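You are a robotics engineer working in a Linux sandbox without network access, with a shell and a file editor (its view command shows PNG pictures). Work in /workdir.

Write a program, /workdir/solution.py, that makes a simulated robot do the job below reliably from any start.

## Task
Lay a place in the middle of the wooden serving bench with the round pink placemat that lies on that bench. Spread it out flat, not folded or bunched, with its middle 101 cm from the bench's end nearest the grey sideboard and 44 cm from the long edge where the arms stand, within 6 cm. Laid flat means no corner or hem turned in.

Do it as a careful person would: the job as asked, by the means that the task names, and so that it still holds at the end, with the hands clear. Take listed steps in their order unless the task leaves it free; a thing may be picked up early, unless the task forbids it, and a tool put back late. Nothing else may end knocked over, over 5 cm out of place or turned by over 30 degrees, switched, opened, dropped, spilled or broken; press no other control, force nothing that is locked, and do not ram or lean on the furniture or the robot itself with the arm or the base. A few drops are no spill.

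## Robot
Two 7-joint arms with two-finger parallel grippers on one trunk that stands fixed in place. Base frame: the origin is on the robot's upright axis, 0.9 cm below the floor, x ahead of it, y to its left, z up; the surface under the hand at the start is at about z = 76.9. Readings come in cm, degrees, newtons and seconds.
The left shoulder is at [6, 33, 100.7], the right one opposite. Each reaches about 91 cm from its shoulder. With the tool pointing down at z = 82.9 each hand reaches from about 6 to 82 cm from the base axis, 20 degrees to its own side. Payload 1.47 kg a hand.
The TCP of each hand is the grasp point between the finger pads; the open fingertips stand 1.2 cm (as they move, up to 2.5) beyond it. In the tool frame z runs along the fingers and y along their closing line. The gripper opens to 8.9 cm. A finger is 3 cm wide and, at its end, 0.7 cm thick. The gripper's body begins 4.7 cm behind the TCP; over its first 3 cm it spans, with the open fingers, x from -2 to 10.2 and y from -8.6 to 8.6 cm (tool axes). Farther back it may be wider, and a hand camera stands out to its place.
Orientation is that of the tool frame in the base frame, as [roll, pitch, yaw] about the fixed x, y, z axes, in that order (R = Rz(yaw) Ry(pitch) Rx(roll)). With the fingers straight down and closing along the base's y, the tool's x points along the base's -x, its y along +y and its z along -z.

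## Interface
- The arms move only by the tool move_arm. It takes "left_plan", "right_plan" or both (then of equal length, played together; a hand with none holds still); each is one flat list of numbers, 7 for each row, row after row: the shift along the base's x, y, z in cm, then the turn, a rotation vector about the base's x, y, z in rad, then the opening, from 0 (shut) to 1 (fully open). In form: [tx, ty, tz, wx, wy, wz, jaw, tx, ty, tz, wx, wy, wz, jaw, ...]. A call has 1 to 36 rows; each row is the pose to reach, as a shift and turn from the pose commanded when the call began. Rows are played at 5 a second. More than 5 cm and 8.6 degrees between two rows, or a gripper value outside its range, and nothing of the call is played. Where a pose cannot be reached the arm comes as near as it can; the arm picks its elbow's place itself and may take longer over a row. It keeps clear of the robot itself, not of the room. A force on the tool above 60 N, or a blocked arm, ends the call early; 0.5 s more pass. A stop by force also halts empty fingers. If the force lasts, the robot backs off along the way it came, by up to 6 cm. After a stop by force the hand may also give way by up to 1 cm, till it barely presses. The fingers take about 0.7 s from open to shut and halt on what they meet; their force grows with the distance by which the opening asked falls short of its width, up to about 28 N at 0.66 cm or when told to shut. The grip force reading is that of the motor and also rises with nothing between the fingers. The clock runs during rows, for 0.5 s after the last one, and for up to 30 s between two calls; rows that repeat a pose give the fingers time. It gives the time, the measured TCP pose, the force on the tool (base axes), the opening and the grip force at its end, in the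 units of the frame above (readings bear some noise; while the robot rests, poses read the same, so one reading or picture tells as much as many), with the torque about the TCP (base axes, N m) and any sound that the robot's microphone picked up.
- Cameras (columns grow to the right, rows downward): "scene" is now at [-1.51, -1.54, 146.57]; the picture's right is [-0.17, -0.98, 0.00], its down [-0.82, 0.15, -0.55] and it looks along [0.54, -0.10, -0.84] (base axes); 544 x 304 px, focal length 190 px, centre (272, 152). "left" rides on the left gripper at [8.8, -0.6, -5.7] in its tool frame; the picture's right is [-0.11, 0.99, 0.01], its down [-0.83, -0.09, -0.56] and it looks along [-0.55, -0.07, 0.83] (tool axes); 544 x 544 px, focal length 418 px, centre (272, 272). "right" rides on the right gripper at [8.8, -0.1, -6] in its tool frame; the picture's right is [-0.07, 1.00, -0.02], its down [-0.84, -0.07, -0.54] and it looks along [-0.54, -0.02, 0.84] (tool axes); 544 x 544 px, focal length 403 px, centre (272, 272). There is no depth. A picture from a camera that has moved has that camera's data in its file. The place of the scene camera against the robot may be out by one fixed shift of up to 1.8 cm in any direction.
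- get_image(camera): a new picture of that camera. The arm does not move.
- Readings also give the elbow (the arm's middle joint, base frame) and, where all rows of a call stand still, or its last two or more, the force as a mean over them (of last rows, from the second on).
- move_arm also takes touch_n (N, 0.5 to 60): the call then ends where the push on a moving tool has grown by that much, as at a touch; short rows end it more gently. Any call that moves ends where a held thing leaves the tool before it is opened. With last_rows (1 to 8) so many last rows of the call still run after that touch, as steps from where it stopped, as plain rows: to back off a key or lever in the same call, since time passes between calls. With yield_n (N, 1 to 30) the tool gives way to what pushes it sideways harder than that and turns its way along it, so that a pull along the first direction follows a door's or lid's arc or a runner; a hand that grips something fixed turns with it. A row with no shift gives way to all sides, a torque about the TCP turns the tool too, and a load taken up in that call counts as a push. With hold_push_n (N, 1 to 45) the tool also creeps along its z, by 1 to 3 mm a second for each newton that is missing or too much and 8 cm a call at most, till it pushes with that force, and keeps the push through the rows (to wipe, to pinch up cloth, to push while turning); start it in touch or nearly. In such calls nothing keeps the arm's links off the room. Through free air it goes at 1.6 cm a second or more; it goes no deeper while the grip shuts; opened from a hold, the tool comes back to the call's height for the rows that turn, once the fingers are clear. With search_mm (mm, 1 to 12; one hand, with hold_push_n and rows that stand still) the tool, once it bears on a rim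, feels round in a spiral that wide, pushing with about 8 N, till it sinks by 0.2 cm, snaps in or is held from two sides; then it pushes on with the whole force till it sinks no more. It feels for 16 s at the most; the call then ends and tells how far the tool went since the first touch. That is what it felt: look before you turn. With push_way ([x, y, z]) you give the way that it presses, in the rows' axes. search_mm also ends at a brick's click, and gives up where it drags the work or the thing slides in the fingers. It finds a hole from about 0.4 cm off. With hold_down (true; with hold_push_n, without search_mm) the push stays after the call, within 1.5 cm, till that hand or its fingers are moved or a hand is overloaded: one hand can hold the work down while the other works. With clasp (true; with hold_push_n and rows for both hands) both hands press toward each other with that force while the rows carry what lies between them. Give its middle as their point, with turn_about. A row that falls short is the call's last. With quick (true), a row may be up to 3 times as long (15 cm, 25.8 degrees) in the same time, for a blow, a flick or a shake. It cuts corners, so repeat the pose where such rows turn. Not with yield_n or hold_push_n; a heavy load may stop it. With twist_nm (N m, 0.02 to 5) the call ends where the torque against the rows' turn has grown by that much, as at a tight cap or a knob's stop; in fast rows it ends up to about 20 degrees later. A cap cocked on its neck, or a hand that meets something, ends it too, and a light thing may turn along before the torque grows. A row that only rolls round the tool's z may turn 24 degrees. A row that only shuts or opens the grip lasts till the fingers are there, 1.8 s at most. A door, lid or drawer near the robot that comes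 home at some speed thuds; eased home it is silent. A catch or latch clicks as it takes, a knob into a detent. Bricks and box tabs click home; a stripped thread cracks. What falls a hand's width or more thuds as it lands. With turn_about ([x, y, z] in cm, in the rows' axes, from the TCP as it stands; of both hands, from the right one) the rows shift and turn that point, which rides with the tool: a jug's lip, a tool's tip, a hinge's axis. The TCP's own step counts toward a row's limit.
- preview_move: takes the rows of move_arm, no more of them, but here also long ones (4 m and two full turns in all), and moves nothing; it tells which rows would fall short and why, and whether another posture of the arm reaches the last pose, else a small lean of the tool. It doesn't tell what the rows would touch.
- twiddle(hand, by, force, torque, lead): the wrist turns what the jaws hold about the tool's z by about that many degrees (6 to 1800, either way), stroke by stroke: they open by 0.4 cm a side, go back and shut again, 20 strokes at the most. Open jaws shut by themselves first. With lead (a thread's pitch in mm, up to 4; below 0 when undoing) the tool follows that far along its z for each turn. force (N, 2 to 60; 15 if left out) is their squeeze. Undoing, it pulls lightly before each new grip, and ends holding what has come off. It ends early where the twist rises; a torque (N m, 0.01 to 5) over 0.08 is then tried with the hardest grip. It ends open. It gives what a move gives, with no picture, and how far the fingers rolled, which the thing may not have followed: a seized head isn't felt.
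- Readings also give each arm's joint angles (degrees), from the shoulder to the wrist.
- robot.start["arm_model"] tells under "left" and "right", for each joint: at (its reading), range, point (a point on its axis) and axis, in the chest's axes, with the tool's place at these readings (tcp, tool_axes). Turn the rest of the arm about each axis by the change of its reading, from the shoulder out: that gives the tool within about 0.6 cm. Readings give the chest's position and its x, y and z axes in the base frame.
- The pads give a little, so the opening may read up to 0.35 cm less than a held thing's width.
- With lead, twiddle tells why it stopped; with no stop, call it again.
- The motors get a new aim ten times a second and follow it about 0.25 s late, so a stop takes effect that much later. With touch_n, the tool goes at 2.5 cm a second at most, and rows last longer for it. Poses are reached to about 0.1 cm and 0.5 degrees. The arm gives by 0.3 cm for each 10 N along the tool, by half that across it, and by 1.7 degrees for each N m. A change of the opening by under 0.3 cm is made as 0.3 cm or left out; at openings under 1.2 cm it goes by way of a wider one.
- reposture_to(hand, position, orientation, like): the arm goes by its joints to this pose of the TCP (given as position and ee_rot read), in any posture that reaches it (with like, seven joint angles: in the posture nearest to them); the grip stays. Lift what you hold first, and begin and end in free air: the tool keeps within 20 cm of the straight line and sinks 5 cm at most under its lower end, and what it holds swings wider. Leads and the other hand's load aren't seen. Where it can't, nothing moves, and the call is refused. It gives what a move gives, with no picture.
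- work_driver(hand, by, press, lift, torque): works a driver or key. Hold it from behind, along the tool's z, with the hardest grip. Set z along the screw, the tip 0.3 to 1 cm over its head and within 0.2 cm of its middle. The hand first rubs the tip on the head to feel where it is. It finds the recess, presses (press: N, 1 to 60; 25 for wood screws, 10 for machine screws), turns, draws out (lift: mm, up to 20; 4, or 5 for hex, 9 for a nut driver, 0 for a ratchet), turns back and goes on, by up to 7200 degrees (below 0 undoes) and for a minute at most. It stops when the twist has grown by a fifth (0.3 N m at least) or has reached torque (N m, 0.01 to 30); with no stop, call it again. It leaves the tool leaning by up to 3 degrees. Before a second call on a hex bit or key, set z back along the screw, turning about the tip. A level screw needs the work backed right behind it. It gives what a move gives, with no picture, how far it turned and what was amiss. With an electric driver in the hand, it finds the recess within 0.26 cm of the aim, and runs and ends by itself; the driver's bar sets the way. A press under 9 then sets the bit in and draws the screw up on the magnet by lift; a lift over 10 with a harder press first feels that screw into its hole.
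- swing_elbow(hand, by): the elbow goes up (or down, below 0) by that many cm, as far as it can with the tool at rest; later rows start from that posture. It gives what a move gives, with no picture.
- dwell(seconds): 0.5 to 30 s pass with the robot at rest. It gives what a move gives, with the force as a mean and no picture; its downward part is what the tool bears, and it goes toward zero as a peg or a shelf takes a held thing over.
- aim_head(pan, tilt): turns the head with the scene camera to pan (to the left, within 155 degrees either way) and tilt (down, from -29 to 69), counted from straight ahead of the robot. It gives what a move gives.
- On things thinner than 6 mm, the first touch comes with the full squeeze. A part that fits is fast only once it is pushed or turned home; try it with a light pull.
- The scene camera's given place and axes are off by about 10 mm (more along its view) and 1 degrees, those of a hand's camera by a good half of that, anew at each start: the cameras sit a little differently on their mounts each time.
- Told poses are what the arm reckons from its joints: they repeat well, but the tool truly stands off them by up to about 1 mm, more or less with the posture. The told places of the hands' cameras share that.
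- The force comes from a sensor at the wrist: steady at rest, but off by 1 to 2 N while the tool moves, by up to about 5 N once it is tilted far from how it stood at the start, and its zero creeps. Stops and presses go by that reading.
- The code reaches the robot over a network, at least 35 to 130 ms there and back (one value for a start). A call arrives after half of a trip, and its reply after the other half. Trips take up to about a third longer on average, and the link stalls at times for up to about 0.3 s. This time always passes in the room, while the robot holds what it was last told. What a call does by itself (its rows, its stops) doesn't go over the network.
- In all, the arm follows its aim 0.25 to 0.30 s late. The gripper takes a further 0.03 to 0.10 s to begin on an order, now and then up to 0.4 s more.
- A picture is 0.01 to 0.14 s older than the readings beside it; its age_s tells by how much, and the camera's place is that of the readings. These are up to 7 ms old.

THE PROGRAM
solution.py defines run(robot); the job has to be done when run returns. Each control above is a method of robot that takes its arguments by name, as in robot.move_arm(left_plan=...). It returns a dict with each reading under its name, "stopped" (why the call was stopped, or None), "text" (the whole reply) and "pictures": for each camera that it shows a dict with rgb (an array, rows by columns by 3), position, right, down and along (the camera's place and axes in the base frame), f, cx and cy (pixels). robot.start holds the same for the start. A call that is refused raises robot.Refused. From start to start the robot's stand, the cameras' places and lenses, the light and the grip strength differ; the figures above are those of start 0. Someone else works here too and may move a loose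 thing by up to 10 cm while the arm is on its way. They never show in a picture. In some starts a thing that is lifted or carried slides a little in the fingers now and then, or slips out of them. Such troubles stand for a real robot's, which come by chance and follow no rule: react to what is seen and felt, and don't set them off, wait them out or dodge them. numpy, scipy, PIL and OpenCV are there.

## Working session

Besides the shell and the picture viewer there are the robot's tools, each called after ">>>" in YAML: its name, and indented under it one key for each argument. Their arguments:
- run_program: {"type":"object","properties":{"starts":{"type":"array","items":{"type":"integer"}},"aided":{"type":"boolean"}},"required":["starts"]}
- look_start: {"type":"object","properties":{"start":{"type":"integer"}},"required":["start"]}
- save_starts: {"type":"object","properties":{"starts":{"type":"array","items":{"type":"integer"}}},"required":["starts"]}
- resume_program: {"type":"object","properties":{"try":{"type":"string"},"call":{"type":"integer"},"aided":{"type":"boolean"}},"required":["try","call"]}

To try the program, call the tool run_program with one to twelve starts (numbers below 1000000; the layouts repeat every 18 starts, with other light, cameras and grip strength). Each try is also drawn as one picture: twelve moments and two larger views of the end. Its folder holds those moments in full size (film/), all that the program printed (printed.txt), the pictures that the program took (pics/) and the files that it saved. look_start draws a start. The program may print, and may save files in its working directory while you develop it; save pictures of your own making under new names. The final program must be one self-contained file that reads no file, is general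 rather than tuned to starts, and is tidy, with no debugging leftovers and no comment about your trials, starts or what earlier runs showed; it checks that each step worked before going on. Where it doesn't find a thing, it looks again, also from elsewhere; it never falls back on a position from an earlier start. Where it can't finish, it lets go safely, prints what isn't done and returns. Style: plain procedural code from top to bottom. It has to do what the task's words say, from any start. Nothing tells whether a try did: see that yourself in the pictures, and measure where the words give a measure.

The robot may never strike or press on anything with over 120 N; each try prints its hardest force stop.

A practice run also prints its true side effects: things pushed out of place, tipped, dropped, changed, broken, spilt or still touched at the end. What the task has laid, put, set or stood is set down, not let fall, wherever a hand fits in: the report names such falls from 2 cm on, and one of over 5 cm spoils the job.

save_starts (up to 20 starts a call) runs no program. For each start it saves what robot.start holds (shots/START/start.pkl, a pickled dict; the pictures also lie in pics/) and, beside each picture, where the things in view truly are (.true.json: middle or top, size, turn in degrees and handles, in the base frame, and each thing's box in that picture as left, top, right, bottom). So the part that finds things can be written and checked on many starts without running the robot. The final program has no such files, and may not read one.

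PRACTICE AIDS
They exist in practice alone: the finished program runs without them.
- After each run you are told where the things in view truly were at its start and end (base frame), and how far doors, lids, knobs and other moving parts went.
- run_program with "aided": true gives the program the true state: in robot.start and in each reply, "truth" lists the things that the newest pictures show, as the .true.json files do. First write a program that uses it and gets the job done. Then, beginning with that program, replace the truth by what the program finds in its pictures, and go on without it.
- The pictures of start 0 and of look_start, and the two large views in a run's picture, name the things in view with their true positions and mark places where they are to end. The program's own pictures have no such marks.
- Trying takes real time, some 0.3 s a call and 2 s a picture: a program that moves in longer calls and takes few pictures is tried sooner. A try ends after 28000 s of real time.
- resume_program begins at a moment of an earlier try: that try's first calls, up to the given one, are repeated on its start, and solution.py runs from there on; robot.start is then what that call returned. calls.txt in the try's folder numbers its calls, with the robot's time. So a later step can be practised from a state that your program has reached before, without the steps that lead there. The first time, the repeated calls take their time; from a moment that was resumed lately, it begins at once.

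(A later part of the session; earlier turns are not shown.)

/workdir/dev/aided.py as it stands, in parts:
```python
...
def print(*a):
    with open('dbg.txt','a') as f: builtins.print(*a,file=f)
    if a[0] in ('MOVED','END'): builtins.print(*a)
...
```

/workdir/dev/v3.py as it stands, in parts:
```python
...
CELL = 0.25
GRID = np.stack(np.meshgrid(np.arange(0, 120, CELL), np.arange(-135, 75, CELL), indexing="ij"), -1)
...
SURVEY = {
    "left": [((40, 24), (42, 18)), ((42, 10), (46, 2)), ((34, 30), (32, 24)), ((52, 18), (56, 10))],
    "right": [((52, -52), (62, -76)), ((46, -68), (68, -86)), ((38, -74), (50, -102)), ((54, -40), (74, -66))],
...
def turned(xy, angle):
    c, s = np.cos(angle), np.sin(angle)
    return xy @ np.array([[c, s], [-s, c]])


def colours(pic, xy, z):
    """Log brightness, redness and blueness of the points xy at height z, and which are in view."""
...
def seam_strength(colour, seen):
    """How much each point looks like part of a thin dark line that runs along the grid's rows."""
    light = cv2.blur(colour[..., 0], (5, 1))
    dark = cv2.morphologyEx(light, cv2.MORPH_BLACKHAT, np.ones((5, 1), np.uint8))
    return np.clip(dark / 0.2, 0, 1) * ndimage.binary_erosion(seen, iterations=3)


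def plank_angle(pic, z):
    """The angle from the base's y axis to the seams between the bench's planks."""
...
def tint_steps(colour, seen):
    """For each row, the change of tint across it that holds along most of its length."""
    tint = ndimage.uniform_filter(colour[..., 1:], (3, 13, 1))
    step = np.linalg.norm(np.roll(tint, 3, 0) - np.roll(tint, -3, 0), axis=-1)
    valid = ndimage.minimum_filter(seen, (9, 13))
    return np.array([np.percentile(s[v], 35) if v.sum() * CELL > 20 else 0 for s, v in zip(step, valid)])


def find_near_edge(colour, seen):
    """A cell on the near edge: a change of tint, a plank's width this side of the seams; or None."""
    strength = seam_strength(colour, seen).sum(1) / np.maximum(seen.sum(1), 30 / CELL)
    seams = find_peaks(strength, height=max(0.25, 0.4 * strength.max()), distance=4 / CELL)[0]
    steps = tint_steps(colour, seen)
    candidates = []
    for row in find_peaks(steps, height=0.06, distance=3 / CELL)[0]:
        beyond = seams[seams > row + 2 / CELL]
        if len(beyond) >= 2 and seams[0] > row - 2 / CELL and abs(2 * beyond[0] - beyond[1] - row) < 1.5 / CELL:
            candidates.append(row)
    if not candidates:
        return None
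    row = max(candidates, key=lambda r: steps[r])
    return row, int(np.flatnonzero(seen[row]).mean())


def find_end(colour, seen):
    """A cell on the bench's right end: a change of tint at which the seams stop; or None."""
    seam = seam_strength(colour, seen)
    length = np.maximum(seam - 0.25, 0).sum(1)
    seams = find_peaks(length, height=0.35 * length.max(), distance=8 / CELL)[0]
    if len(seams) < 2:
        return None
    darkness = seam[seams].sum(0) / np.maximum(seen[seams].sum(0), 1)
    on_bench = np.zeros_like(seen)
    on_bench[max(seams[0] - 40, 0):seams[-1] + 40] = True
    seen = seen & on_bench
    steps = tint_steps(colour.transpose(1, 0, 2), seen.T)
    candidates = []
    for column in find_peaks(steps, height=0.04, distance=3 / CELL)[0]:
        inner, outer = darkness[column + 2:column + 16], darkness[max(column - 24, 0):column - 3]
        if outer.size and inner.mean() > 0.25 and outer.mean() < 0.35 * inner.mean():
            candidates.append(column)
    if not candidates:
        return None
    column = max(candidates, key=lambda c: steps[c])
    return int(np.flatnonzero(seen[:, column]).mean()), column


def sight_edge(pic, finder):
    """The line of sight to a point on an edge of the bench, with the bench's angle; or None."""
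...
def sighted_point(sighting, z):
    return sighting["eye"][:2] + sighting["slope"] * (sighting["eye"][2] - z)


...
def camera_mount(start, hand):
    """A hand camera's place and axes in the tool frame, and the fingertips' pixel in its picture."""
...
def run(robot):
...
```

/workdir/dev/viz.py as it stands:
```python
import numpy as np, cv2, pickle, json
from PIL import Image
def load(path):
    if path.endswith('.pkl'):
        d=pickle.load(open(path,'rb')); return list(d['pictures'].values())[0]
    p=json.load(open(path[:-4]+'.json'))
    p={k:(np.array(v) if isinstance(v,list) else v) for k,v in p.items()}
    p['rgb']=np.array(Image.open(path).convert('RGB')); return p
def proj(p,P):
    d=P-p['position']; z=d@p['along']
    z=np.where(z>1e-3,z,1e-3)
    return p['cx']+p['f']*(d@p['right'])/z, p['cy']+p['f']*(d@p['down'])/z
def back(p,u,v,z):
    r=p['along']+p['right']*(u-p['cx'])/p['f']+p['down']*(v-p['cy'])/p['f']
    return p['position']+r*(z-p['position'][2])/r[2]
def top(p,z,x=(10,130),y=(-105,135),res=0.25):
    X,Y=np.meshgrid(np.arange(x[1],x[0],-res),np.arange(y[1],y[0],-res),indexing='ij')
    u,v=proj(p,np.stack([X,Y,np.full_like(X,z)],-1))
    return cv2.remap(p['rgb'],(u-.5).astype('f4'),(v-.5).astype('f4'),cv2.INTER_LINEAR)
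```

>>> run_program:
  starts: [1020,1021,1022,1023,1024,1025,48213,90577,314159,502871,777001,965432]

```text
start 1020: the program ran to its end; ended at 90 s after 49 calls; force stops 0; side effects: none; picture: runs/015_start1020/film.png
truly, at the start (base frame, cm): round placemat middle [70.7, -33.0, 77.1], its own corners [[84.2, -45.5, 77.1], [83.3, -19.4, 77.1], [57.1, -20.4, 77.1], [58.1, -46.5, 77.1]], 100% lying open; serving bench middle top [69.5, 14.5, 77.0], turned 92.0 degrees; plastic cup middle [35.6, 18.4, 82.0], turned 57.0 degrees; flamingo figure middle [34.2, -15.0, 89.4], turned 85.0 degrees; plastic cup middle [41.9, 34.2, 82.0], turned 94.0 degrees; plastic cup middle [37.0, 6.5, 82.0], turned 87.0 degrees; succulent middle [37.6, -37.9, 82.2], turned 127.0 degrees; plastic cup middle [45.6, -7.2, 82.0], turned 133.0 degrees; water jug middle [36.2, 47.3, 87.5], turned 112.0 degrees; bud vase middle [38.8, -51.0, 84.5], turned 99.0 degrees
truly, at the end (base frame, cm): round placemat middle [69.0, 14.8, 77.1], its own corners [[82.0, 1.6, 77.1], [82.2, 27.7, 77.1], [56.0, 27.9, 77.1], [55.8, 1.8, 77.1]], 100% lying open; serving bench middle top [69.5, 14.5, 77.0], turned 92.0 degrees; flamingo figure middle [34.2, -15.0, 89.4], turned 85.0 degrees
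The mat lies flat, its middle 101.2 cm from the bench's end and 43.4 cm from its near edge.

start 1021: the program ran to its end; ended at 89 s after 49 calls; force stops 0; side effects: none; picture: runs/015_start1021/film.png
truly, at the start (base frame, cm): round placemat middle [70.4, -30.9, 76.0], its own corners [[84.6, -42.7, 76.0], [82.2, -16.7, 76.0], [56.2, -19.0, 76.0], [58.5, -45.1, 76.0]], 100% lying open; serving bench middle top [66.6, 16.5, 75.9], turned 95.0 degrees; flamingo figure middle [40.3, -18.4, 88.4], turned 86.0 degrees; plastic cup middle [42.3, 5.3, 80.9], turned 140.0 degrees; plastic cup middle [31.7, 21.3, 80.9], turned 150.0 degrees; plastic cup middle [33.9, -2.7, 80.9], turned 128.0 degrees; plastic cup middle [32.8, 32.6, 80.9], turned 73.0 degrees; succulent middle [34.3, -32.9, 81.2], turned 85.0 degrees; water jug middle [31.6, 47.4, 86.4], turned 115.0 degrees
truly, at the end (base frame, cm): round placemat middle [66.2, 16.9, 76.0], its own corners [[80.7, 5.3, 76.0], [77.8, 31.3, 76.0], [51.8, 28.4, 76.0], [54.7, 2.4, 76.0]], 100% lying open; serving bench middle top [66.6, 16.5, 75.9], turned 95.0 degrees
The mat lies flat, its middle 101.2 cm from the bench's end and 44.0 cm from its near edge.

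start 1022: the program ran to its end; ended at 84 s after 49 calls; force stops 0; side effects: none; picture: runs/015_start1022/film.png
truly, at the start (base frame, cm): round placemat middle [64.5, -43.9, 75.3], its own corners [[76.0, -58.3, 75.3], [78.8, -32.3, 75.3], [52.8, -29.4, 75.3], [50.0, -55.5, 75.3]], 100% lying open; serving bench middle top [70.1, 3.3, 75.2], turned 84.0 degrees; flamingo figure middle [38.4, -23.7, 87.6], turned 143.0 degrees; plastic cup middle [39.7, 7.8, 80.2], turned 55.0 degrees; succulent middle [33.4, -37.1, 80.4], turned 50.0 degrees; plastic cup middle [43.6, -12.0, 80.2], turned 33.0 degrees; plastic cup middle [36.0, -4.0, 80.2], turned 110.0 degrees; plastic cup middle [47.3, 24.5, 80.2], turned 40.0 degrees; bud vase middle [25.3, -51.5, 82.7], turned 125.0 degrees; water jug middle [41.9, 40.6, 85.7], turned 104.0 degrees
truly, at the end (base frame, cm): round placemat middle [69.7, 3.9, 75.3], its own corners [[81.3, -10.5, 75.3], [84.2, 15.4, 75.3], [58.2, 18.4, 75.3], [55.3, -7.6, 75.3]], 100% lying open; serving bench middle top [70.1, 3.3, 75.2], turned 84.0 degrees; flamingo figure middle [38.4, -23.7, 87.6], turned 143.0 degrees
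truly, parts that move: lantern handle turns from -95 (shut) to 95 (open) degrees: -80.3 at the start, -80.3 to -80.3 on the way, -80.3 at the end
The mat lies flat, its middle 101.3 cm from the bench's end and 43.8 cm from its near edge.

start 1023: the program ran to its end; ended at 86 s after 49 calls; force stops 0; side effects: none; picture: runs/015_start1023/film.png
truly, at the start (base frame, cm): round placemat middle [69.4, -37.7, 75.2], its own corners [[81.7, -51.5, 75.2], [83.2, -25.4, 75.2], [57.0, -23.9, 75.2], [55.6, -50.1, 75.2]], 100% lying open; serving bench middle top [72.5, 9.7, 75.1], turned 87.0 degrees; flamingo figure middle [40.1, -19.7, 87.6], turned 97.0 degrees; plastic cup middle [40.6, 6.9, 80.1], turned 122.0 degrees; plastic cup middle [46.8, 19.1, 80.1], turned 86.0 degrees; plastic cup middle [47.0, -7.0, 80.1], turned 54.0 degrees; plastic cup middle [38.5, 28.4, 80.1], turned 60.0 degrees; succulent middle [38.4, -41.5, 80.4], turned 74.0 degrees; water jug middle [42.4, 45.4, 85.6], turned 107.0 degrees; bud vase middle [30.4, -54.3, 82.6], turned 84.0 degrees
truly, at the end (base frame, cm): round placemat middle [71.8, 10.0, 75.2], its own corners [[83.6, -4.2, 75.2], [85.9, 21.8, 75.2], [59.9, 24.2, 75.2], [57.6, -1.9, 75.2]], 100% lying open; serving bench middle top [72.5, 9.7, 75.1], turned 87.0 degrees; flamingo figure middle [40.1, -19.7, 87.6], turned 97.0 degrees
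The mat lies flat, its middle 101.1 cm from the bench's end and 43.5 cm from its near edge.

start 1024: the program ran to its end; ended at 92 s after 51 calls; force stops 0; side effects: none; picture: runs/015_start1024/film.png
truly, at the start (base frame, cm): round placemat middle [66.1, -40.1, 76.0], its own corners [[78.3, -54.0, 76.0], [80.1, -27.9, 76.0], [54.0, -26.1, 76.0], [52.2, -52.3, 76.0]], 100% lying open; serving bench middle top [69.9, 7.3, 75.9], turned 86.0 degrees; flamingo figure middle [39.0, -21.2, 88.3], turned 121.0 degrees; plastic cup middle [39.6, 15.2, 80.9], turned 101.0 degrees; plastic cup middle [36.2, 2.8, 80.9], turned 27.0 degrees; plastic cup middle [41.9, -7.1, 80.9], turned 96.0 degrees; succulent middle [37.0, -38.8, 81.1], turned 44.0 degrees; plastic cup middle [46.2, 30.1, 80.9], turned 54.0 degrees; water jug middle [40.3, 43.4, 86.4], turned 106.0 degrees; bud vase middle [29.2, -54.7, 83.4], turned 93.0 degrees
truly, at the end (base frame, cm): round placemat middle [69.5, 7.6, 76.0], its own corners [[81.2, -6.6, 76.0], [83.8, 19.3, 76.0], [57.7, 22.0, 76.0], [55.1, -4.1, 76.0]], 100% lying open; serving bench middle top [69.9, 7.3, 75.9], turned 86.0 degrees; flamingo figure middle [39.0, -21.2, 88.3], turned 121.0 degrees
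The mat lies flat, its middle 101.1 cm from the bench's end and 43.6 cm from its near edge.

start 1025: the program ran to its end; ended at 97 s after 53 calls; force stops 0; side effects: none; picture: runs/015_start1025/film.png
truly, at the start (base frame, cm): round placemat middle [71.0, -34.0, 75.4], its own corners [[84.6, -46.4, 75.4], [83.4, -20.3, 75.4], [57.3, -21.5, 75.4], [58.5, -47.6, 75.4]], 100% lying open; serving bench middle top [69.4, 13.5, 75.3], turned 93.0 degrees; flamingo figure middle [37.0, -15.5, 87.8], turned 104.0 degrees; plastic cup middle [44.4, 30.5, 80.3], turned 112.0 degrees; plastic cup middle [36.3, 18.5, 80.3], turned 60.0 degrees; plastic cup middle [43.6, -7.3, 80.3], turned 120.0 degrees; succulent middle [39.5, -35.3, 80.5], turned 66.0 degrees; water jug middle [35.9, 46.1, 85.8], turned 113.0 degrees; plastic cup middle [37.9, 1.8, 80.3], turned 62.0 degrees; flamingo tray middle [68.7, 51.5, 77.2], turned 3.0 degrees; flamingo tray middle [68.7, 51.5, 76.9], turned -177.0 degrees; flamingo tray middle [68.7, 51.5, 76.6], turned 3.0 degrees; flamingo tray middle [68.7, 51.5, 76.3], turned -177.0 degrees; bud vase middle [33.9, -48.2, 82.8], turned 35.0 degrees
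truly, at the end (base frame, cm): round placemat middle [69.7, 13.3, 75.4], its own corners [[83.5, 1.0, 75.4], [82.0, 27.1, 75.4], [55.8, 25.6, 75.4], [57.4, -0.5, 75.4]], 100% lying open; serving bench middle top [69.4, 13.5, 75.3], turned 93.0 degrees; flamingo figure middle [37.0, -15.5, 87.8], turned 104.0 degrees
The mat lies flat, its middle 101.3 cm from the bench's end and 44.0 cm from its near edge.

start 48213: the program ran to its end; ended at 89 s after 49 calls; force stops 0; side effects: none; picture: runs/015_start48213/film.png
truly, at the start (base frame, cm): round placemat middle [63.3, -43.3, 75.3], its own corners [[74.9, -57.7, 75.3], [77.7, -31.7, 75.3], [51.7, -28.9, 75.3], [48.9, -55.0, 75.3]], 100% lying open; serving bench middle top [68.9, 3.8, 75.2], turned 84.0 degrees; flamingo figure middle [36.4, -20.5, 87.6], turned 155.0 degrees; plastic cup middle [42.2, 1.8, 80.2], turned 98.0 degrees; plastic cup middle [35.2, 15.5, 80.2], turned 46.0 degrees; plastic cup middle [45.2, 23.4, 80.2], turned 101.0 degrees; plastic cup middle [42.4, -11.7, 80.2], turned 115.0 degrees; water jug middle [40.7, 41.0, 85.7], turned 104.0 degrees; succulent middle [25.2, -40.5, 80.4], turned 72.0 degrees; bud vase middle [30.3, -50.6, 82.7], turned 40.0 degrees
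truly, at the end (base frame, cm): round placemat middle [69.7, 4.1, 75.3], its own corners [[81.4, -10.2, 75.3], [84.0, 15.8, 75.3], [58.0, 18.5, 75.3], [55.4, -7.6, 75.3]], 100% lying open; serving bench middle top [68.9, 3.8, 75.2], turned 84.0 degrees; flamingo figure middle [36.4, -20.5, 87.6], turned 155.0 degrees
truly, parts that move: lantern button slides from 0 (shut) to 2 (open) mm: -0 at the start, -0 to -0 on the way, -0 at the end
The mat lies flat, its middle 101.1 cm from the bench's end and 43.9 cm from its near edge.

start 90577: the program ran to its end; ended at 85 s after 49 calls; force stops 0; side effects: none; picture: runs/015_start90577/film.png
truly, at the start (base frame, cm): round placemat middle [71.2, -31.6, 76.5], its own corners [[84.4, -44.5, 76.5], [84.1, -18.3, 76.5], [57.9, -18.6, 76.5], [58.2, -44.8, 76.5]], 100% lying open; serving bench middle top [71.1, 15.9, 76.4], turned 91.0 degrees; flamingo figure middle [35.7, -12.4, 88.9], turned 67.0 degrees; plastic cup middle [46.1, -3.2, 81.4], turned 37.0 degrees; succulent middle [38.9, -34.7, 81.7], turned 60.0 degrees; plastic cup middle [43.8, 18.8, 81.4], turned 61.0 degrees; plastic cup middle [47.2, 9.2, 81.4], turned 43.0 degrees; plastic cup middle [45.7, 32.4, 81.4], turned 56.0 degrees; bud vase middle [41.3, -46.4, 83.9], turned 133.0 degrees; water jug middle [38.8, 49.6, 86.9], turned 111.0 degrees
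truly, at the end (base frame, cm): round placemat middle [70.7, 16.1, 76.5], its own corners [[83.7, 3.0, 76.5], [83.9, 29.1, 76.5], [57.7, 29.3, 76.5], [57.5, 3.1, 76.5]], 100% lying open; serving bench middle top [71.1, 15.9, 76.4], turned 91.0 degrees; flamingo figure middle [35.7, -12.4, 88.9], turned 67.0 degrees
The mat lies flat, its middle 101.3 cm from the bench's end and 43.9 cm from its near edge.

start 314159: the program ran to its end; ended at 92 s after 52 calls; force stops 0; side effects: none; picture: runs/015_start314159/film.png
truly, at the start (base frame, cm): round placemat middle [66.6, -43.3, 76.4], its own corners [[78.8, -57.1, 76.4], [80.5, -31.0, 76.4], [54.4, -29.3, 76.4], [52.7, -55.5, 76.4]], 100% lying open; serving bench middle top [70.2, 4.1, 76.3], turned 86.0 degrees; flamingo figure middle [36.8, -24.7, 88.8], turned 120.0 degrees; plastic cup middle [35.9, 12.1, 81.3], turned 114.0 degrees; plastic cup middle [38.8, -1.2, 81.3], turned 88.0 degrees; plastic cup middle [37.6, -11.2, 81.3], turned 122.0 degrees; plastic cup middle [46.7, 26.4, 81.3], turned 48.0 degrees; succulent middle [38.0, -44.4, 81.6], turned 55.0 degrees; water jug middle [40.4, 40.1, 86.8], turned 106.0 degrees
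truly, at the end (base frame, cm): round placemat middle [70.1, 5.4, 76.4], its own corners [[82.7, -8.0, 76.4], [83.6, 18.1, 76.4], [57.4, 19.0, 76.4], [56.6, -7.2, 76.4]], 100% lying open; serving bench middle top [70.2, 4.1, 76.3], turned 86.0 degrees; flamingo figure middle [36.8, -24.7, 88.8], turned 120.0 degrees
truly, parts that move: lantern button slides from 0 (shut) to 2 (open) mm: -0 at the start, -0 to -0 on the way, -0 at the end; lantern handle turns from -95 (shut) to 95 (open) degrees: -80.3 at the start, -80.3 to -80.3 on the way, -80.3 at the end
The mat lies flat, its middle 101.3 cm from the bench's end and 44.3 cm from its near edge.

start 502871: the program ran to its end; ended at 88 s after 49 calls; force stops 0; side effects: none; picture: runs/015_start502871/film.png
truly, at the start (base frame, cm): round placemat middle [66.6, -43.3, 76.4], its own corners [[78.8, -57.1, 76.4], [80.5, -31.0, 76.4], [54.4, -29.3, 76.4], [52.7, -55.5, 76.4]], 100% lying open; serving bench middle top [70.2, 4.1, 76.3], turned 86.0 degrees; flamingo figure middle [36.8, -24.7, 88.8], turned 120.0 degrees; plastic cup middle [35.9, 12.1, 81.3], turned 114.0 degrees; plastic cup middle [37.6, -11.2, 81.3], turned 122.0 degrees; succulent middle [38.0, -44.4, 81.6], turned 55.0 degrees; plastic cup middle [38.8, -1.2, 81.3], turned 88.0 degrees; plastic cup middle [46.7, 26.4, 81.3], turned 48.0 degrees; water jug middle [40.4, 40.1, 86.8], turned 106.0 degrees; bud vase middle [27.9, -59.3, 83.8], turned 130.0 degrees
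truly, at the end (base frame, cm): round placemat middle [70.4, 4.9, 76.4], its own corners [[82.5, -9.0, 76.4], [84.4, 17.0, 76.4], [58.3, 18.9, 76.4], [56.4, -7.2, 76.4]], 100% lying open; serving bench middle top [70.2, 4.1, 76.3], turned 86.0 degrees; flamingo figure middle [36.8, -24.7, 88.8], turned 120.0 degrees
The mat lies flat, its middle 101.3 cm from the bench's end and 43.9 cm from its near edge.

start 777001: the program ran to its end; ended at 85 s after 49 calls; force stops 0; side effects: none; picture: runs/015_start777001/film.png
truly, at the start (base frame, cm): round placemat middle [70.4, -30.9, 76.0], its own corners [[84.6, -42.7, 76.0], [82.2, -16.7, 76.0], [56.2, -19.0, 76.0], [58.5, -45.1, 76.0]], 100% lying open; serving bench middle top [66.6, 16.5, 75.9], turned 95.0 degrees; flamingo figure middle [40.3, -18.4, 88.4], turned 86.0 degrees; plastic cup middle [42.3, 5.3, 80.9], turned 140.0 degrees; plastic cup middle [31.7, 21.3, 80.9], turned 150.0 degrees; plastic cup middle [32.8, 32.6, 80.9], turned 73.0 degrees; plastic cup middle [33.9, -2.7, 80.9], turned 128.0 degrees; succulent middle [34.3, -32.9, 81.2], turned 85.0 degrees; water jug middle [31.6, 47.4, 86.4], turned 115.0 degrees
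truly, at the end (base frame, cm): round placemat middle [67.6, 16.7, 76.0], its own corners [[82.3, 5.4, 76.0], [78.9, 31.3, 76.0], [53.0, 28.0, 76.0], [56.3, 2.0, 76.0]], 100% lying open; serving bench middle top [66.6, 16.5, 75.9], turned 95.0 degrees; flamingo figure middle [40.3, -18.4, 88.4], turned 86.0 degrees
The mat lies flat, its middle 101.3 cm from the bench's end and 44.3 cm from its near edge.

start 965432: the program ran to its end; ended at 88 s after 49 calls; force stops 0; side effects: none; picture: runs/015_start965432/film.png
truly, at the start (base frame, cm): round placemat middle [69.4, -30.0, 76.3], its own corners [[83.4, -42.0, 76.3], [81.4, -15.9, 76.2], [55.3, -17.9, 76.3], [57.4, -44.0, 76.3]], 100% lying open; serving bench middle top [66.2, 17.4, 76.1], turned 94.0 degrees; flamingo figure middle [36.8, -14.5, 88.6], turned 117.0 degrees; plastic cup middle [41.5, -3.6, 81.1], turned 42.0 degrees; succulent middle [37.3, -35.1, 81.4], turned 135.0 degrees; plastic cup middle [33.1, 20.4, 81.1], turned 39.0 degrees; plastic cup middle [42.7, 10.3, 81.1], turned 129.0 degrees; plastic cup middle [30.9, 31.3, 81.1], turned 91.0 degrees; water jug middle [31.7, 48.9, 86.6], turned 114.0 degrees; bud vase middle [35.9, -52.5, 83.6], turned 108.0 degrees
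truly, at the end (base frame, cm): round placemat middle [66.1, 17.7, 76.3], its own corners [[80.1, 5.7, 76.3], [78.1, 31.7, 76.3], [52.0, 29.8, 76.3], [54.0, 3.7, 76.3]], 100% lying open; serving bench middle top [66.2, 17.4, 76.1], turned 94.0 degrees; flamingo figure middle [36.8, -14.5, 88.6], turned 117.0 degrees
The mat lies flat, its middle 101.3 cm from the bench's end and 43.8 cm from its near edge.
```

View /workdir/runs/014_start1009/film.png

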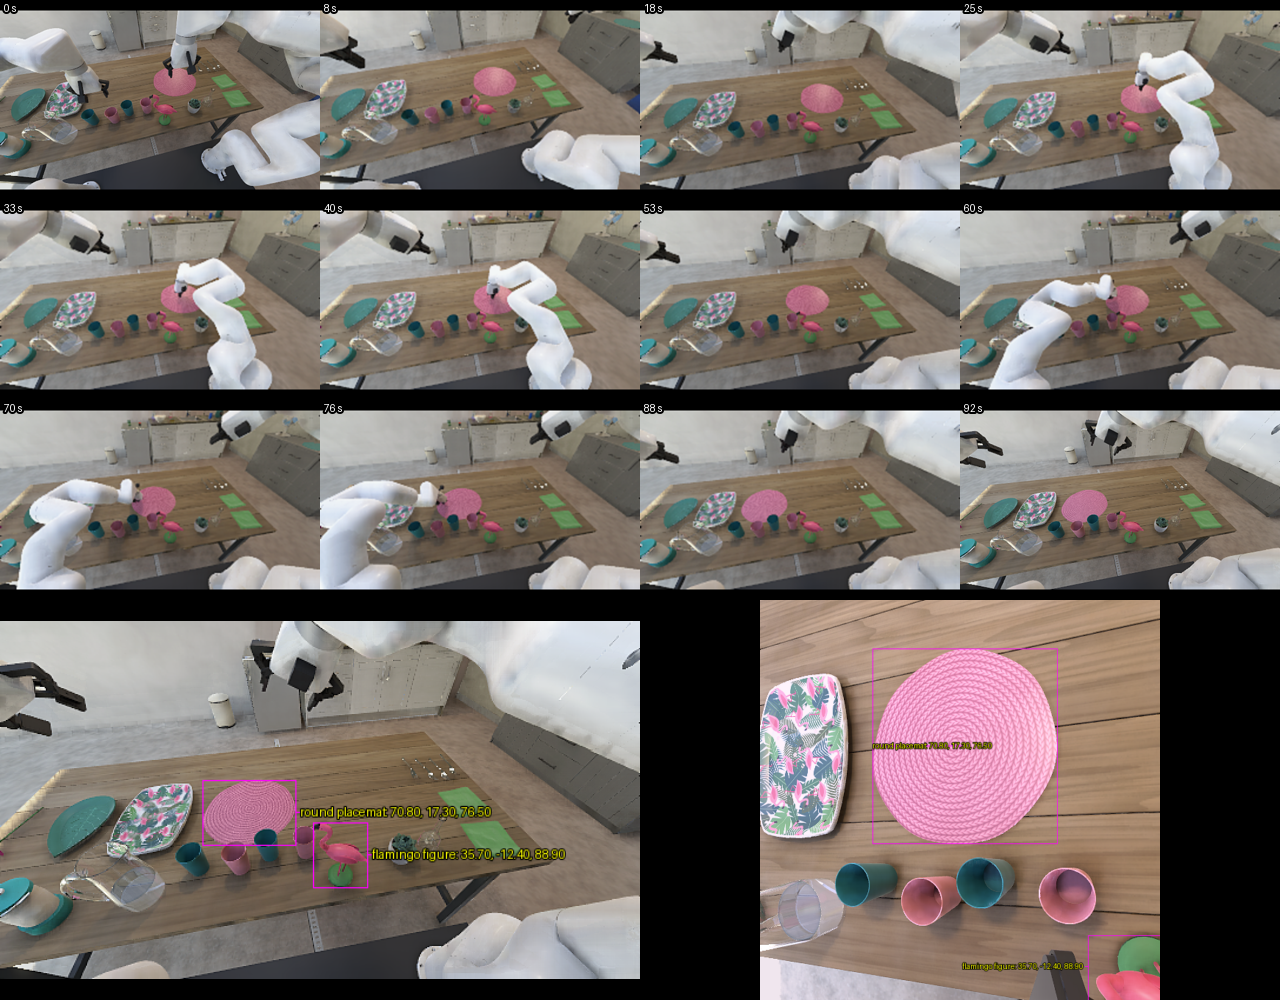

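```bash
cd /workdir && cat > dev/t12.py <<'E'
import sys,glob,json,importlib; sys.path.insert(0,'dev'); sys.path.insert(0,'.')
from viz import *
so=importlib.import_module(sys.argv[1])
from multiprocessing import Pool
def one(run):
  s=int(run.split('start')[1]); T=json.load(open(glob.glob(f'shots/{s%18}/pics/*scene.true.json')[0]))['things']
  t=[o for o in T if 'bench' in o['name']][0]; g=np.array(t['top'])
  st0=pickle.load(open(f'shots/{s%18}/start.pkl','rb'))
  F=sorted(glob.glob(f'{run}/pics/*.png'))[3:]; F=F[:[i for i,f in enumerate(F) if 'scene' in f][0]]
  o=f'{s:7d}'
  for cam,fn,ax,d in (('left',so.find_near_edge,0,44),('right',so.find_end,1,101)):
    o+=' | '+cam
    for f in F:
      if cam not in f: continue
      p=load(f); st={**st0,'pictures':{cam:load(f'{run}/pics/000_{cam}.png')}}
      m=so.camera_mount(st,cam); ok=np.linalg.norm(m[0]-[8.8,0,-6])<2
      p['fingertip']=m[2] if ok else so.camera_mount(st0,cam)[2]
      r=so.sight_edge(p,fn)
      o+=('  none' if r is None else ' %5.1f'%(so.turned(so.sighted_point(r,g[2])-g[:2],-r['angle'])[ax]+d))+('' if ok else '?')
  return o
if __name__=='__main__':
  with Pool(4) as P: print('\n'.join(P.map(one,sorted(glob.glob(sys.argv[2])))))
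E
python3 dev/t12.py v3 'runs/01[45]_start*'
```

```text
   1008 | left   0.7   0.4 | right   1.1?   0.9?
   1009 | left  -0.2?   0.3? | right   0.9?   1.1?
   1010 | left   0.1?  -0.2? | right   0.8?   0.8?
   1011 | left   0.4?   0.3? | right   1.0?   1.0?
   1012 | left  none?   0.6?  none?   0.8? | right   0.4?   0.3?
   1013 | left  -0.5?  -0.5? | right   0.4?   0.0?
   1014 | left   0.1?  -0.4? | right  -0.5?  -0.3?
   1015 | left   0.1?  -0.2? | right   0.2?   0.5?
   1016 | left   0.3?   0.3? | right   0.5?   0.6?
   1017 | left   0.7?   0.6? | right   0.7?   0.5?
   1018 | left  -0.2?  -0.0? | right   0.0?   0.1?
   1019 | left   1.0?   0.9? | right   0.6?   0.9?
   1020 | left   0.5   0.7 | right   0.8?   0.2?
   1021 | left  -0.1?  -0.2? | right  -0.0?   0.0?
   1022 | left  -0.4?  -0.5? | right   1.0?   0.8?
   1023 | left  -0.9?  -1.0? | right   0.4   0.4
   1024 | left  -0.4?  none?  -0.3? | right   0.1?   0.2?
   1025 | left  none?  -0.4?  none?   0.1? | right  -1.4?  -1.0?
 314159 | left   0.8?  none?   0.8? | right   1.9?   1.6?
  48213 | left   1.1   0.7 | right   0.5?   0.5?
 502871 | left   0.1?   0.3? | right   0.4?   0.2?
 777001 | left   1.3?   1.2? | right   0.4?   0.4?
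  90577 | left  -0.3?  -0.6? | right  -0.4?  -0.2?
 965432 | left  -0.4?  -0.5? | right  -0.8?  -0.7?
```

```bash
cd /workdir && cat > dev/t13.py <<'E'
import sys,glob,json,importlib; sys.path.insert(0,'dev'); sys.path.insert(0,'.')
from viz import *
import v3 as so
from scipy.signal import find_peaks
np.set_printoptions(precision=2,suppress=True,linewidth=200)
ims=[]
for run in ['runs/014_start1012','runs/015_start1025','runs/015_start1024','runs/015_start314159']:
  s=int(run.split('start')[1]); T=json.load(open(glob.glob(f'shots/{s%18}/pics/*scene.true.json')[0]))['things']
  g=np.array([o for o in T if 'bench' in o['name']][0]['top']); st0=pickle.load(open(f'shots/{s%18}/start.pkl','rb'))
  F=sorted(glob.glob(f'{run}/pics/*.png'))[3:]; F=F[:[i for i,f in enumerate(F) if 'scene' in f][0]]
  row=[]
  for f in F:
    if 'left' not in f: continue
    p=load(f); p['fingertip']=so.camera_mount(st0,'left')[2]
    a=so.plank_angle(p,77); c,seen=so.colours(p,so.turned(so.GRID,a),77); x0=so.turned(g[:2],-a)[0]-44
    strength = so.seam_strength(c, seen).sum(1) / np.maximum(seen.sum(1), 30 / so.CELL)
    seams = find_peaks(strength, height=0.15, distance=16)[0]; st=so.tint_steps(c,seen); k=find_peaks(st,height=.03,distance=12)[0]
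    print(s,f[-12:-4],'ok' if so.find_near_edge(c,seen) else 'NONE','ang %.1f'%np.degrees(a),'seams',[(round(float(i/4-x0),1),round(float(strength[i]),2)) for i in seams],'steps',[(round(float(i/4-x0),1),round(float(st[i]),3)) for i in k])
    row.append(cv2.resize(p['rgb'],(340,340),interpolation=cv2.INTER_AREA))
  while len(row)<4: row.append(row[0]*0)
  ims.append(np.hstack(row))
Image.fromarray(np.vstack(ims)).save('pics/m.png')
E
python3 dev/t13.py
```

```text
1012 005_left NONE ang -3.2 seams [(15.7, 0.25), (19.7, 0.16), (31.0, 0.81)] steps [(-22.8, 0.212), (1.0, 0.105), (10.7, 0.055), (16.5, 0.054), (30.2, 0.039)]
1012 009_left ok ang -3.0 seams [(15.7, 0.43), (26.2, 0.15), (30.7, 0.88)] steps [(-22.8, 0.311), (0.7, 0.106), (11.7, 0.039), (14.7, 0.1), (30.2, 0.041)]
1012 012_left NONE ang -3.1 seams [(16.0, 0.52)] steps [(-22.8, 0.252), (1.0, 0.125), (10.7, 0.066), (16.7, 0.071)]
1012 015_left ok ang -3.1 seams [(15.7, 0.55), (30.7, 0.84), (40.7, 0.16), (46.0, 0.78), (54.2, 0.17)] steps [(-23.0, 0.156), (1.0, 0.107), (11.0, 0.039), (14.0, 0.053), (30.2, 0.032), (46.5, 0.032)]
1025 005_left NONE ang 2.9 seams [(6.3, 0.16), (14.5, 0.34), (28.8, 0.87)] steps [(-25.5, 0.328), (-7.0, 0.086), (0.0, 0.108), (15.0, 0.047)]
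1025 009_left ok ang 2.8 seams [(0.3, 0.16), (14.5, 0.73), (20.3, 0.15), (24.8, 0.18), (28.8, 0.86)] steps [(-25.7, 0.37), (-7.7, 0.064), (0.0, 0.096), (9.3, 0.05), (13.0, 0.07), (28.3, 0.035)]
1025 012_left NONE ang 3.0 seams [(14.2, 0.54)] steps [(-7.3, 0.042), (-0.0, 0.178), (15.0, 0.036)]
1025 015_left ok ang 2.8 seams [(-0.2, 0.15), (14.8, 0.71), (20.5, 0.16), (25.0, 0.17), (29.3, 0.92), (38.8, 0.15), (43.8, 0.83)] steps [(-9.2, 0.037), (-6.2, 0.166), (0.8, 0.061), (10.3, 0.032), (13.8, 0.046), (28.8, 0.035)]
1024 005_left ok ang -4.3 seams [(14.3, 0.51), (29.1, 0.79), (38.8, 0.2)] steps [(-24.7, 0.247), (-0.2, 0.17), (15.1, 0.049), (18.6, 0.032), (28.6, 0.089)]
1024 008_left NONE ang -4.2 seams [(14.6, 0.31), (20.6, 0.17), (25.1, 0.18), (29.3, 0.82), (39.1, 0.18), (43.8, 0.55)] steps [(-24.9, 0.391), (-0.2, 0.187), (11.6, 0.03), (15.3, 0.051), (28.8, 0.06), (42.8, 0.045)]
1024 012_left ok ang -4.2 seams [(14.3, 0.51), (28.8, 0.77)] steps [(-0.2, 0.178), (15.3, 0.049), (18.6, 0.036), (28.3, 0.081)]
314159 005_left ok ang -3.2 seams [(15.4, 0.48), (30.4, 0.78), (40.1, 0.21)] steps [(-25.4, 0.134), (0.9, 0.156), (12.1, 0.044), (15.9, 0.037), (29.9, 0.037)]
314159 008_left NONE ang -3.1 seams [(15.4, 0.31), (30.4, 0.8), (45.1, 0.44)] steps [(0.9, 0.186), (9.6, 0.052), (16.1, 0.049)]
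314159 011_left ok ang -3.1 seams [(15.4, 0.55), (30.1, 0.43)] steps [(-25.4, 0.231), (0.9, 0.161), (11.6, 0.036), (16.1, 0.033)]
```

View /workdir/pics/m.png

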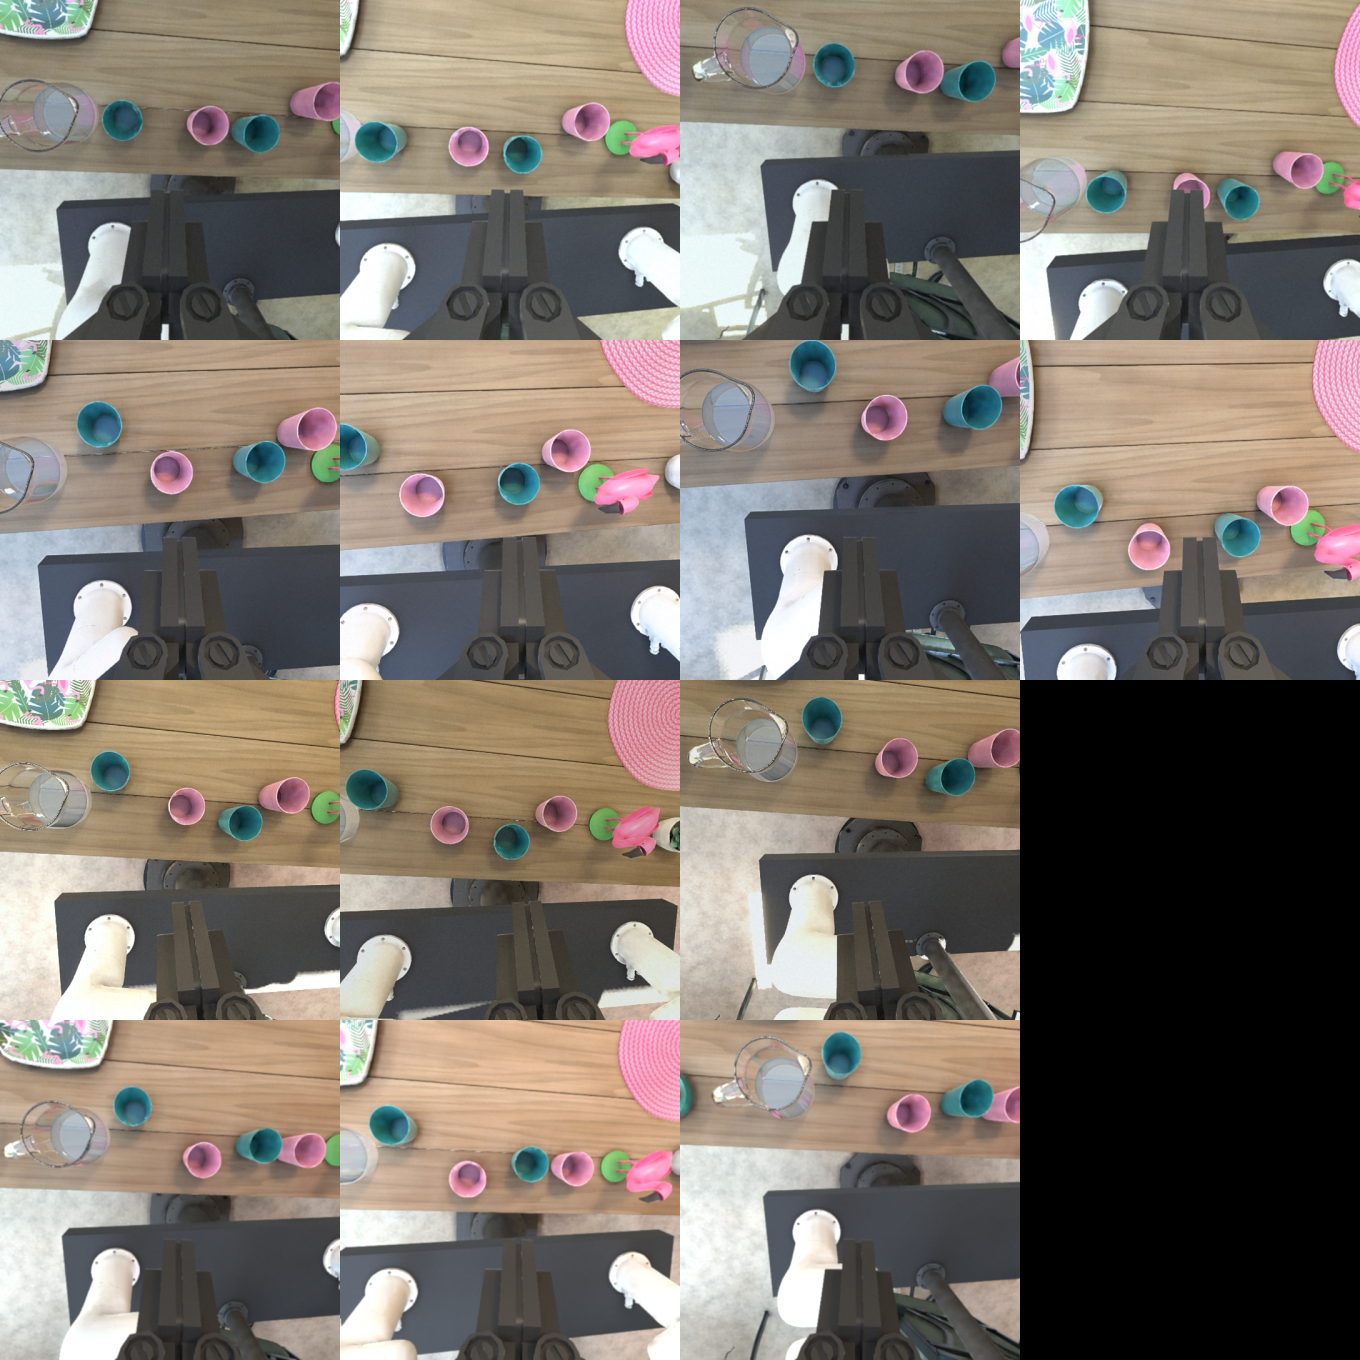

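```bash
cd /workdir && cat > dev/t14.py <<'E'
import sys,glob,json,importlib; sys.path.insert(0,'dev'); sys.path.insert(0,'.')
from viz import *
import v3 as so
from scipy import ndimage
from scipy.signal import find_peaks
from multiprocessing import Pool
np.set_printoptions(precision=3,suppress=True,linewidth=200)
def med_steps(colour, seen):
    tint = ndimage.uniform_filter(colour[..., 1:], (3, 13, 1))
    step = np.roll(tint, 3, 0) - np.roll(tint, -3, 0)
    valid = ndimage.minimum_filter(seen, (9, 13))
    return np.array([np.linalg.norm(np.median(s[v], axis=0)) if v.sum() * so.CELL > 20 else 0 for s, v in zip(step, valid)])
def one(run):
  s=int(run.split('start')[1]); T=json.load(open(glob.glob(f'shots/{s%18}/pics/*scene.true.json')[0]))['things']
  g=np.array([o for o in T if 'bench' in o['name']][0]['top']); st0=pickle.load(open(f'shots/{s%18}/start.pkl','rb'))
  F=sorted(glob.glob(f'{run}/pics/*.png'))[3:]; F=F[:[i for i,f in enumerate(F) if 'scene' in f][0]]; out=[]
  for f in F:
    cam=f.split('_')[-1][:-4]
    p=load(f); p['fingertip']=so.camera_mount(st0,cam)[2]
    a=so.plank_angle(p,g[2]); c,seen=so.colours(p,so.turned(so.GRID,a),g[2]); gg=so.turned(g[:2],-a); r=[cam=='left',s]
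    if cam=='left':
        x=so.GRID[:,0,0]-gg[0]+44
        for fn in (so.tint_steps,med_steps):
            st=fn(c,seen); r+=[st[abs(x)<2.5].max(),st[x>3].max(),st[abs(x+14.7)<2].max()]
        strength = so.seam_strength(c, seen).sum(1) / np.maximum(seen.sum(1), 30 / so.CELL)
        r+=[strength[abs(x-14.7)<2].max(),strength[abs(x-29.3)<2].max(),strength[(abs((x+7.33)%14.67-7.33)>2.5)|(x<5)].max()]
    else:
        x=so.GRID[0,:,1]-gg[1]+101; seen&=abs(so.GRID[...,0]-gg[0])<40
        for fn in (so.tint_steps,med_steps):
            st=fn(c.transpose(1,0,2),seen.T); r+=[st[abs(x)<2.5].max(),st[x>3.5].max(),st[(x<-3.5)&(x>-10)].max()]
        r+=[0,0,0]
    out.append(r)
  return out
with Pool(4) as P: R=np.array(sum(P.map(one,sorted(glob.glob('runs/01[1245]_start*'))),[]))
print('cols: old true/inside/outside, new true/inside/outside, seam1, seam2, nonseam')
for k in (1,0):
    A=R[R[:,0]==k][:,2:]; print('left' if k else 'right',len(A)); print(np.percentile(A,[0,5,50,95,100],axis=0))
A=R[R[:,0]==0]; print(A[np.argsort(A[:,5])[:5],1:8])
E
python3 dev/t14.py
```

```text
cols: old true/inside/outside, new true/inside/outside, seam1, seam2, nonseam
left 76
[[0.061 0.03  0.003 0.107 0.031 0.002 0.267 0.    0.114]
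 [0.095 0.036 0.004 0.124 0.034 0.002 0.413 0.427 0.137]
 [0.135 0.059 0.008 0.157 0.052 0.005 0.58  0.818 0.178]
 [0.185 0.11  0.018 0.205 0.118 0.019 0.79  0.921 0.257]
 [0.223 0.146 0.031 0.238 0.162 0.031 0.918 0.94  0.366]]
right 70
[[0.058 0.012 0.003 0.063 0.025 0.002 0.    0.    0.   ]
 [0.065 0.015 0.004 0.068 0.033 0.003 0.    0.    0.   ]
 [0.127 0.066 0.005 0.131 0.085 0.004 0.    0.    0.   ]
 [0.199 0.142 0.009 0.205 0.158 0.01  0.    0.    0.   ]
 [0.248 0.162 0.017 0.253 0.175 0.014 0.    0.    0.   ]]
[[1015.       0.058    0.088    0.006    0.063    0.162    0.006]
 [   6.       0.065    0.074    0.007    0.066    0.105    0.006]
 [1025.       0.062    0.035    0.004    0.066    0.052    0.004]
 [   5.       0.067    0.054    0.007    0.067    0.076    0.008]
 [1015.       0.063    0.146    0.005    0.068    0.137    0.004]]
```

```bash
cd /workdir && python3 - <<'E'
s=open('dev/v3.py').read()
def rep(a,b,n=1):
    global s
    assert s.count(a)==n,(a,s.count(a))
    s=s.replace(a,b)
rep('''    step = np.linalg.norm(np.roll(tint, 3, 0) - np.roll(tint, -3, 0), axis=-1)
    valid = ndimage.minimum_filter(seen, (9, 13))
    return np.array([np.percentile(s[v], 35) if v.sum() * CELL > 20 else 0 for s, v in zip(step, valid)])
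''','''    step = np.roll(tint, 3, 0) - np.roll(tint, -3, 0)
    valid = ndimage.minimum_filter(seen, (9, 13), mode="constant")
    return np.array([np.linalg.norm(np.median(s[v], axis=0)) if v.sum() * CELL > 20 else 0
                     for s, v in zip(step, valid)])
''')
a=s.index('def find_near_edge'); b=s.index('def find_end')
s=s[:a]+'''def find_near_edge(colour, seen):
    """A cell on the near edge: the nearest change of tint whole planks before the seams; or None."""
    strength = seam_strength(colour, seen).sum(1) / np.maximum(seen.sum(1), 30 / CELL)
    seams = find_peaks(strength, height=max(0.25, 0.4 * strength.max()), distance=10 / CELL)[0]
    for row in find_peaks(tint_steps(colour, seen), height=0.06, distance=3 / CELL)[0]:
        beyond = seams[seams > row + 2 / CELL]
        if len(beyond) < 2 or seams[0] < row - 2 / CELL:
            break
        # The first seam may be hidden or faint, so there are one or two planks before a clear one.
        if any(abs(beyond[0] - planks * (beyond[1] - beyond[0]) - row) < 2 / CELL for planks in (1, 2)):
            return row, int(np.flatnonzero(seen[row]).mean())
    return None


'''+s[b:]
rep("height=0.04,","height=0.03,")
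rep("[((40, 24), (42, 18)), ((42, 10), (46, 2)), ((34, 30), (32, 24)), ((52, 18), (56, 10))]",
    "[((48, 22), (51, 16)), ((43, 10), (48, 2)), ((52, 18), (56, 10)), ((38, 16), (48, 10))]")
open('dev/v4.py','w').write(s)
E
python3 dev/t12.py v4 'runs/01[1245]_start*' | tr -d '?'
```

```text
     11 | left  -0.2  -0.3 | right   0.2   0.3
    231 | left  -0.3  -0.1 | right  -0.5  -0.4
      3 | left   0.7   0.4 | right   0.6   0.5
     11 | left  -0.2  -0.3 | right   0.2   0.1
      3 | left   0.7   0.7 | right   0.3   0.5
      4 | left   1.0   1.0 | right   0.1   0.4
      5 | left   0.3   0.8 | right   0.1   0.2
      6 | left   0.5   0.2 | right  -0.3  -0.4
      7 | left   0.4   0.3 | right   1.4   1.2
      8 | left   0.5   0.5 | right  -2.0  -1.7
      9 | left   0.2   0.4 | right  -0.8  -0.0
   1008 | left   0.7   0.4 | right   1.1   0.9
   1009 | left  -0.2   0.3 | right   0.9   1.1
   1010 | left   0.1   0.0 | right   0.5   0.5
   1011 | left   0.4   0.1 | right   1.0   1.0
   1012 | left  none   0.6  none   0.5 | right   0.4   0.3
   1013 | left  -0.7  -0.8 | right   0.4   0.0
   1014 | left  -0.1  -0.4 | right  -0.5  -0.3
   1015 | left  -0.4  -0.2 | right   0.5   0.2
   1016 | left   0.3   0.3 | right   0.5   0.6
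   1017 | left   0.7   0.6 | right   0.7   0.5
   1018 | left  -0.7  -0.5 | right   0.0   0.1
   1019 | left   1.0   0.9 | right   0.6   0.9
   1020 | left   0.7   0.5 | right   0.8   0.4
   1021 | left  -0.1  -0.2 | right  -0.0   0.0
   1022 | left  -0.7  -0.3 | right   1.0   0.8
   1023 | left  -0.9  -0.8 | right   0.4   0.4
   1024 | left  -0.4  -0.5  -0.6 | right   0.1   0.2
   1025 | left  none  -0.2  none   0.1 | right  -1.6  -1.3
 314159 | left   0.8   0.7   0.8 | right   1.9   1.6
  48213 | left   0.9   0.5 | right   0.5   0.3
 502871 | left  -0.2   0.1 | right   0.6   0.2
 777001 | left   1.3   1.2 | right   0.4   0.1
  90577 | left  -0.3  -0.3 | right  -0.4  -0.2
 965432 | left  -0.2  -0.5 | right  -0.8  -0.9
```

```bash
cd /workdir && cp dev/v4.py solution.py && python3 -m py_compile solution.py && md5sum solution.py
```

```text
8b86a569bf52998e97c58e6e9b8a42e1  solution.py
```

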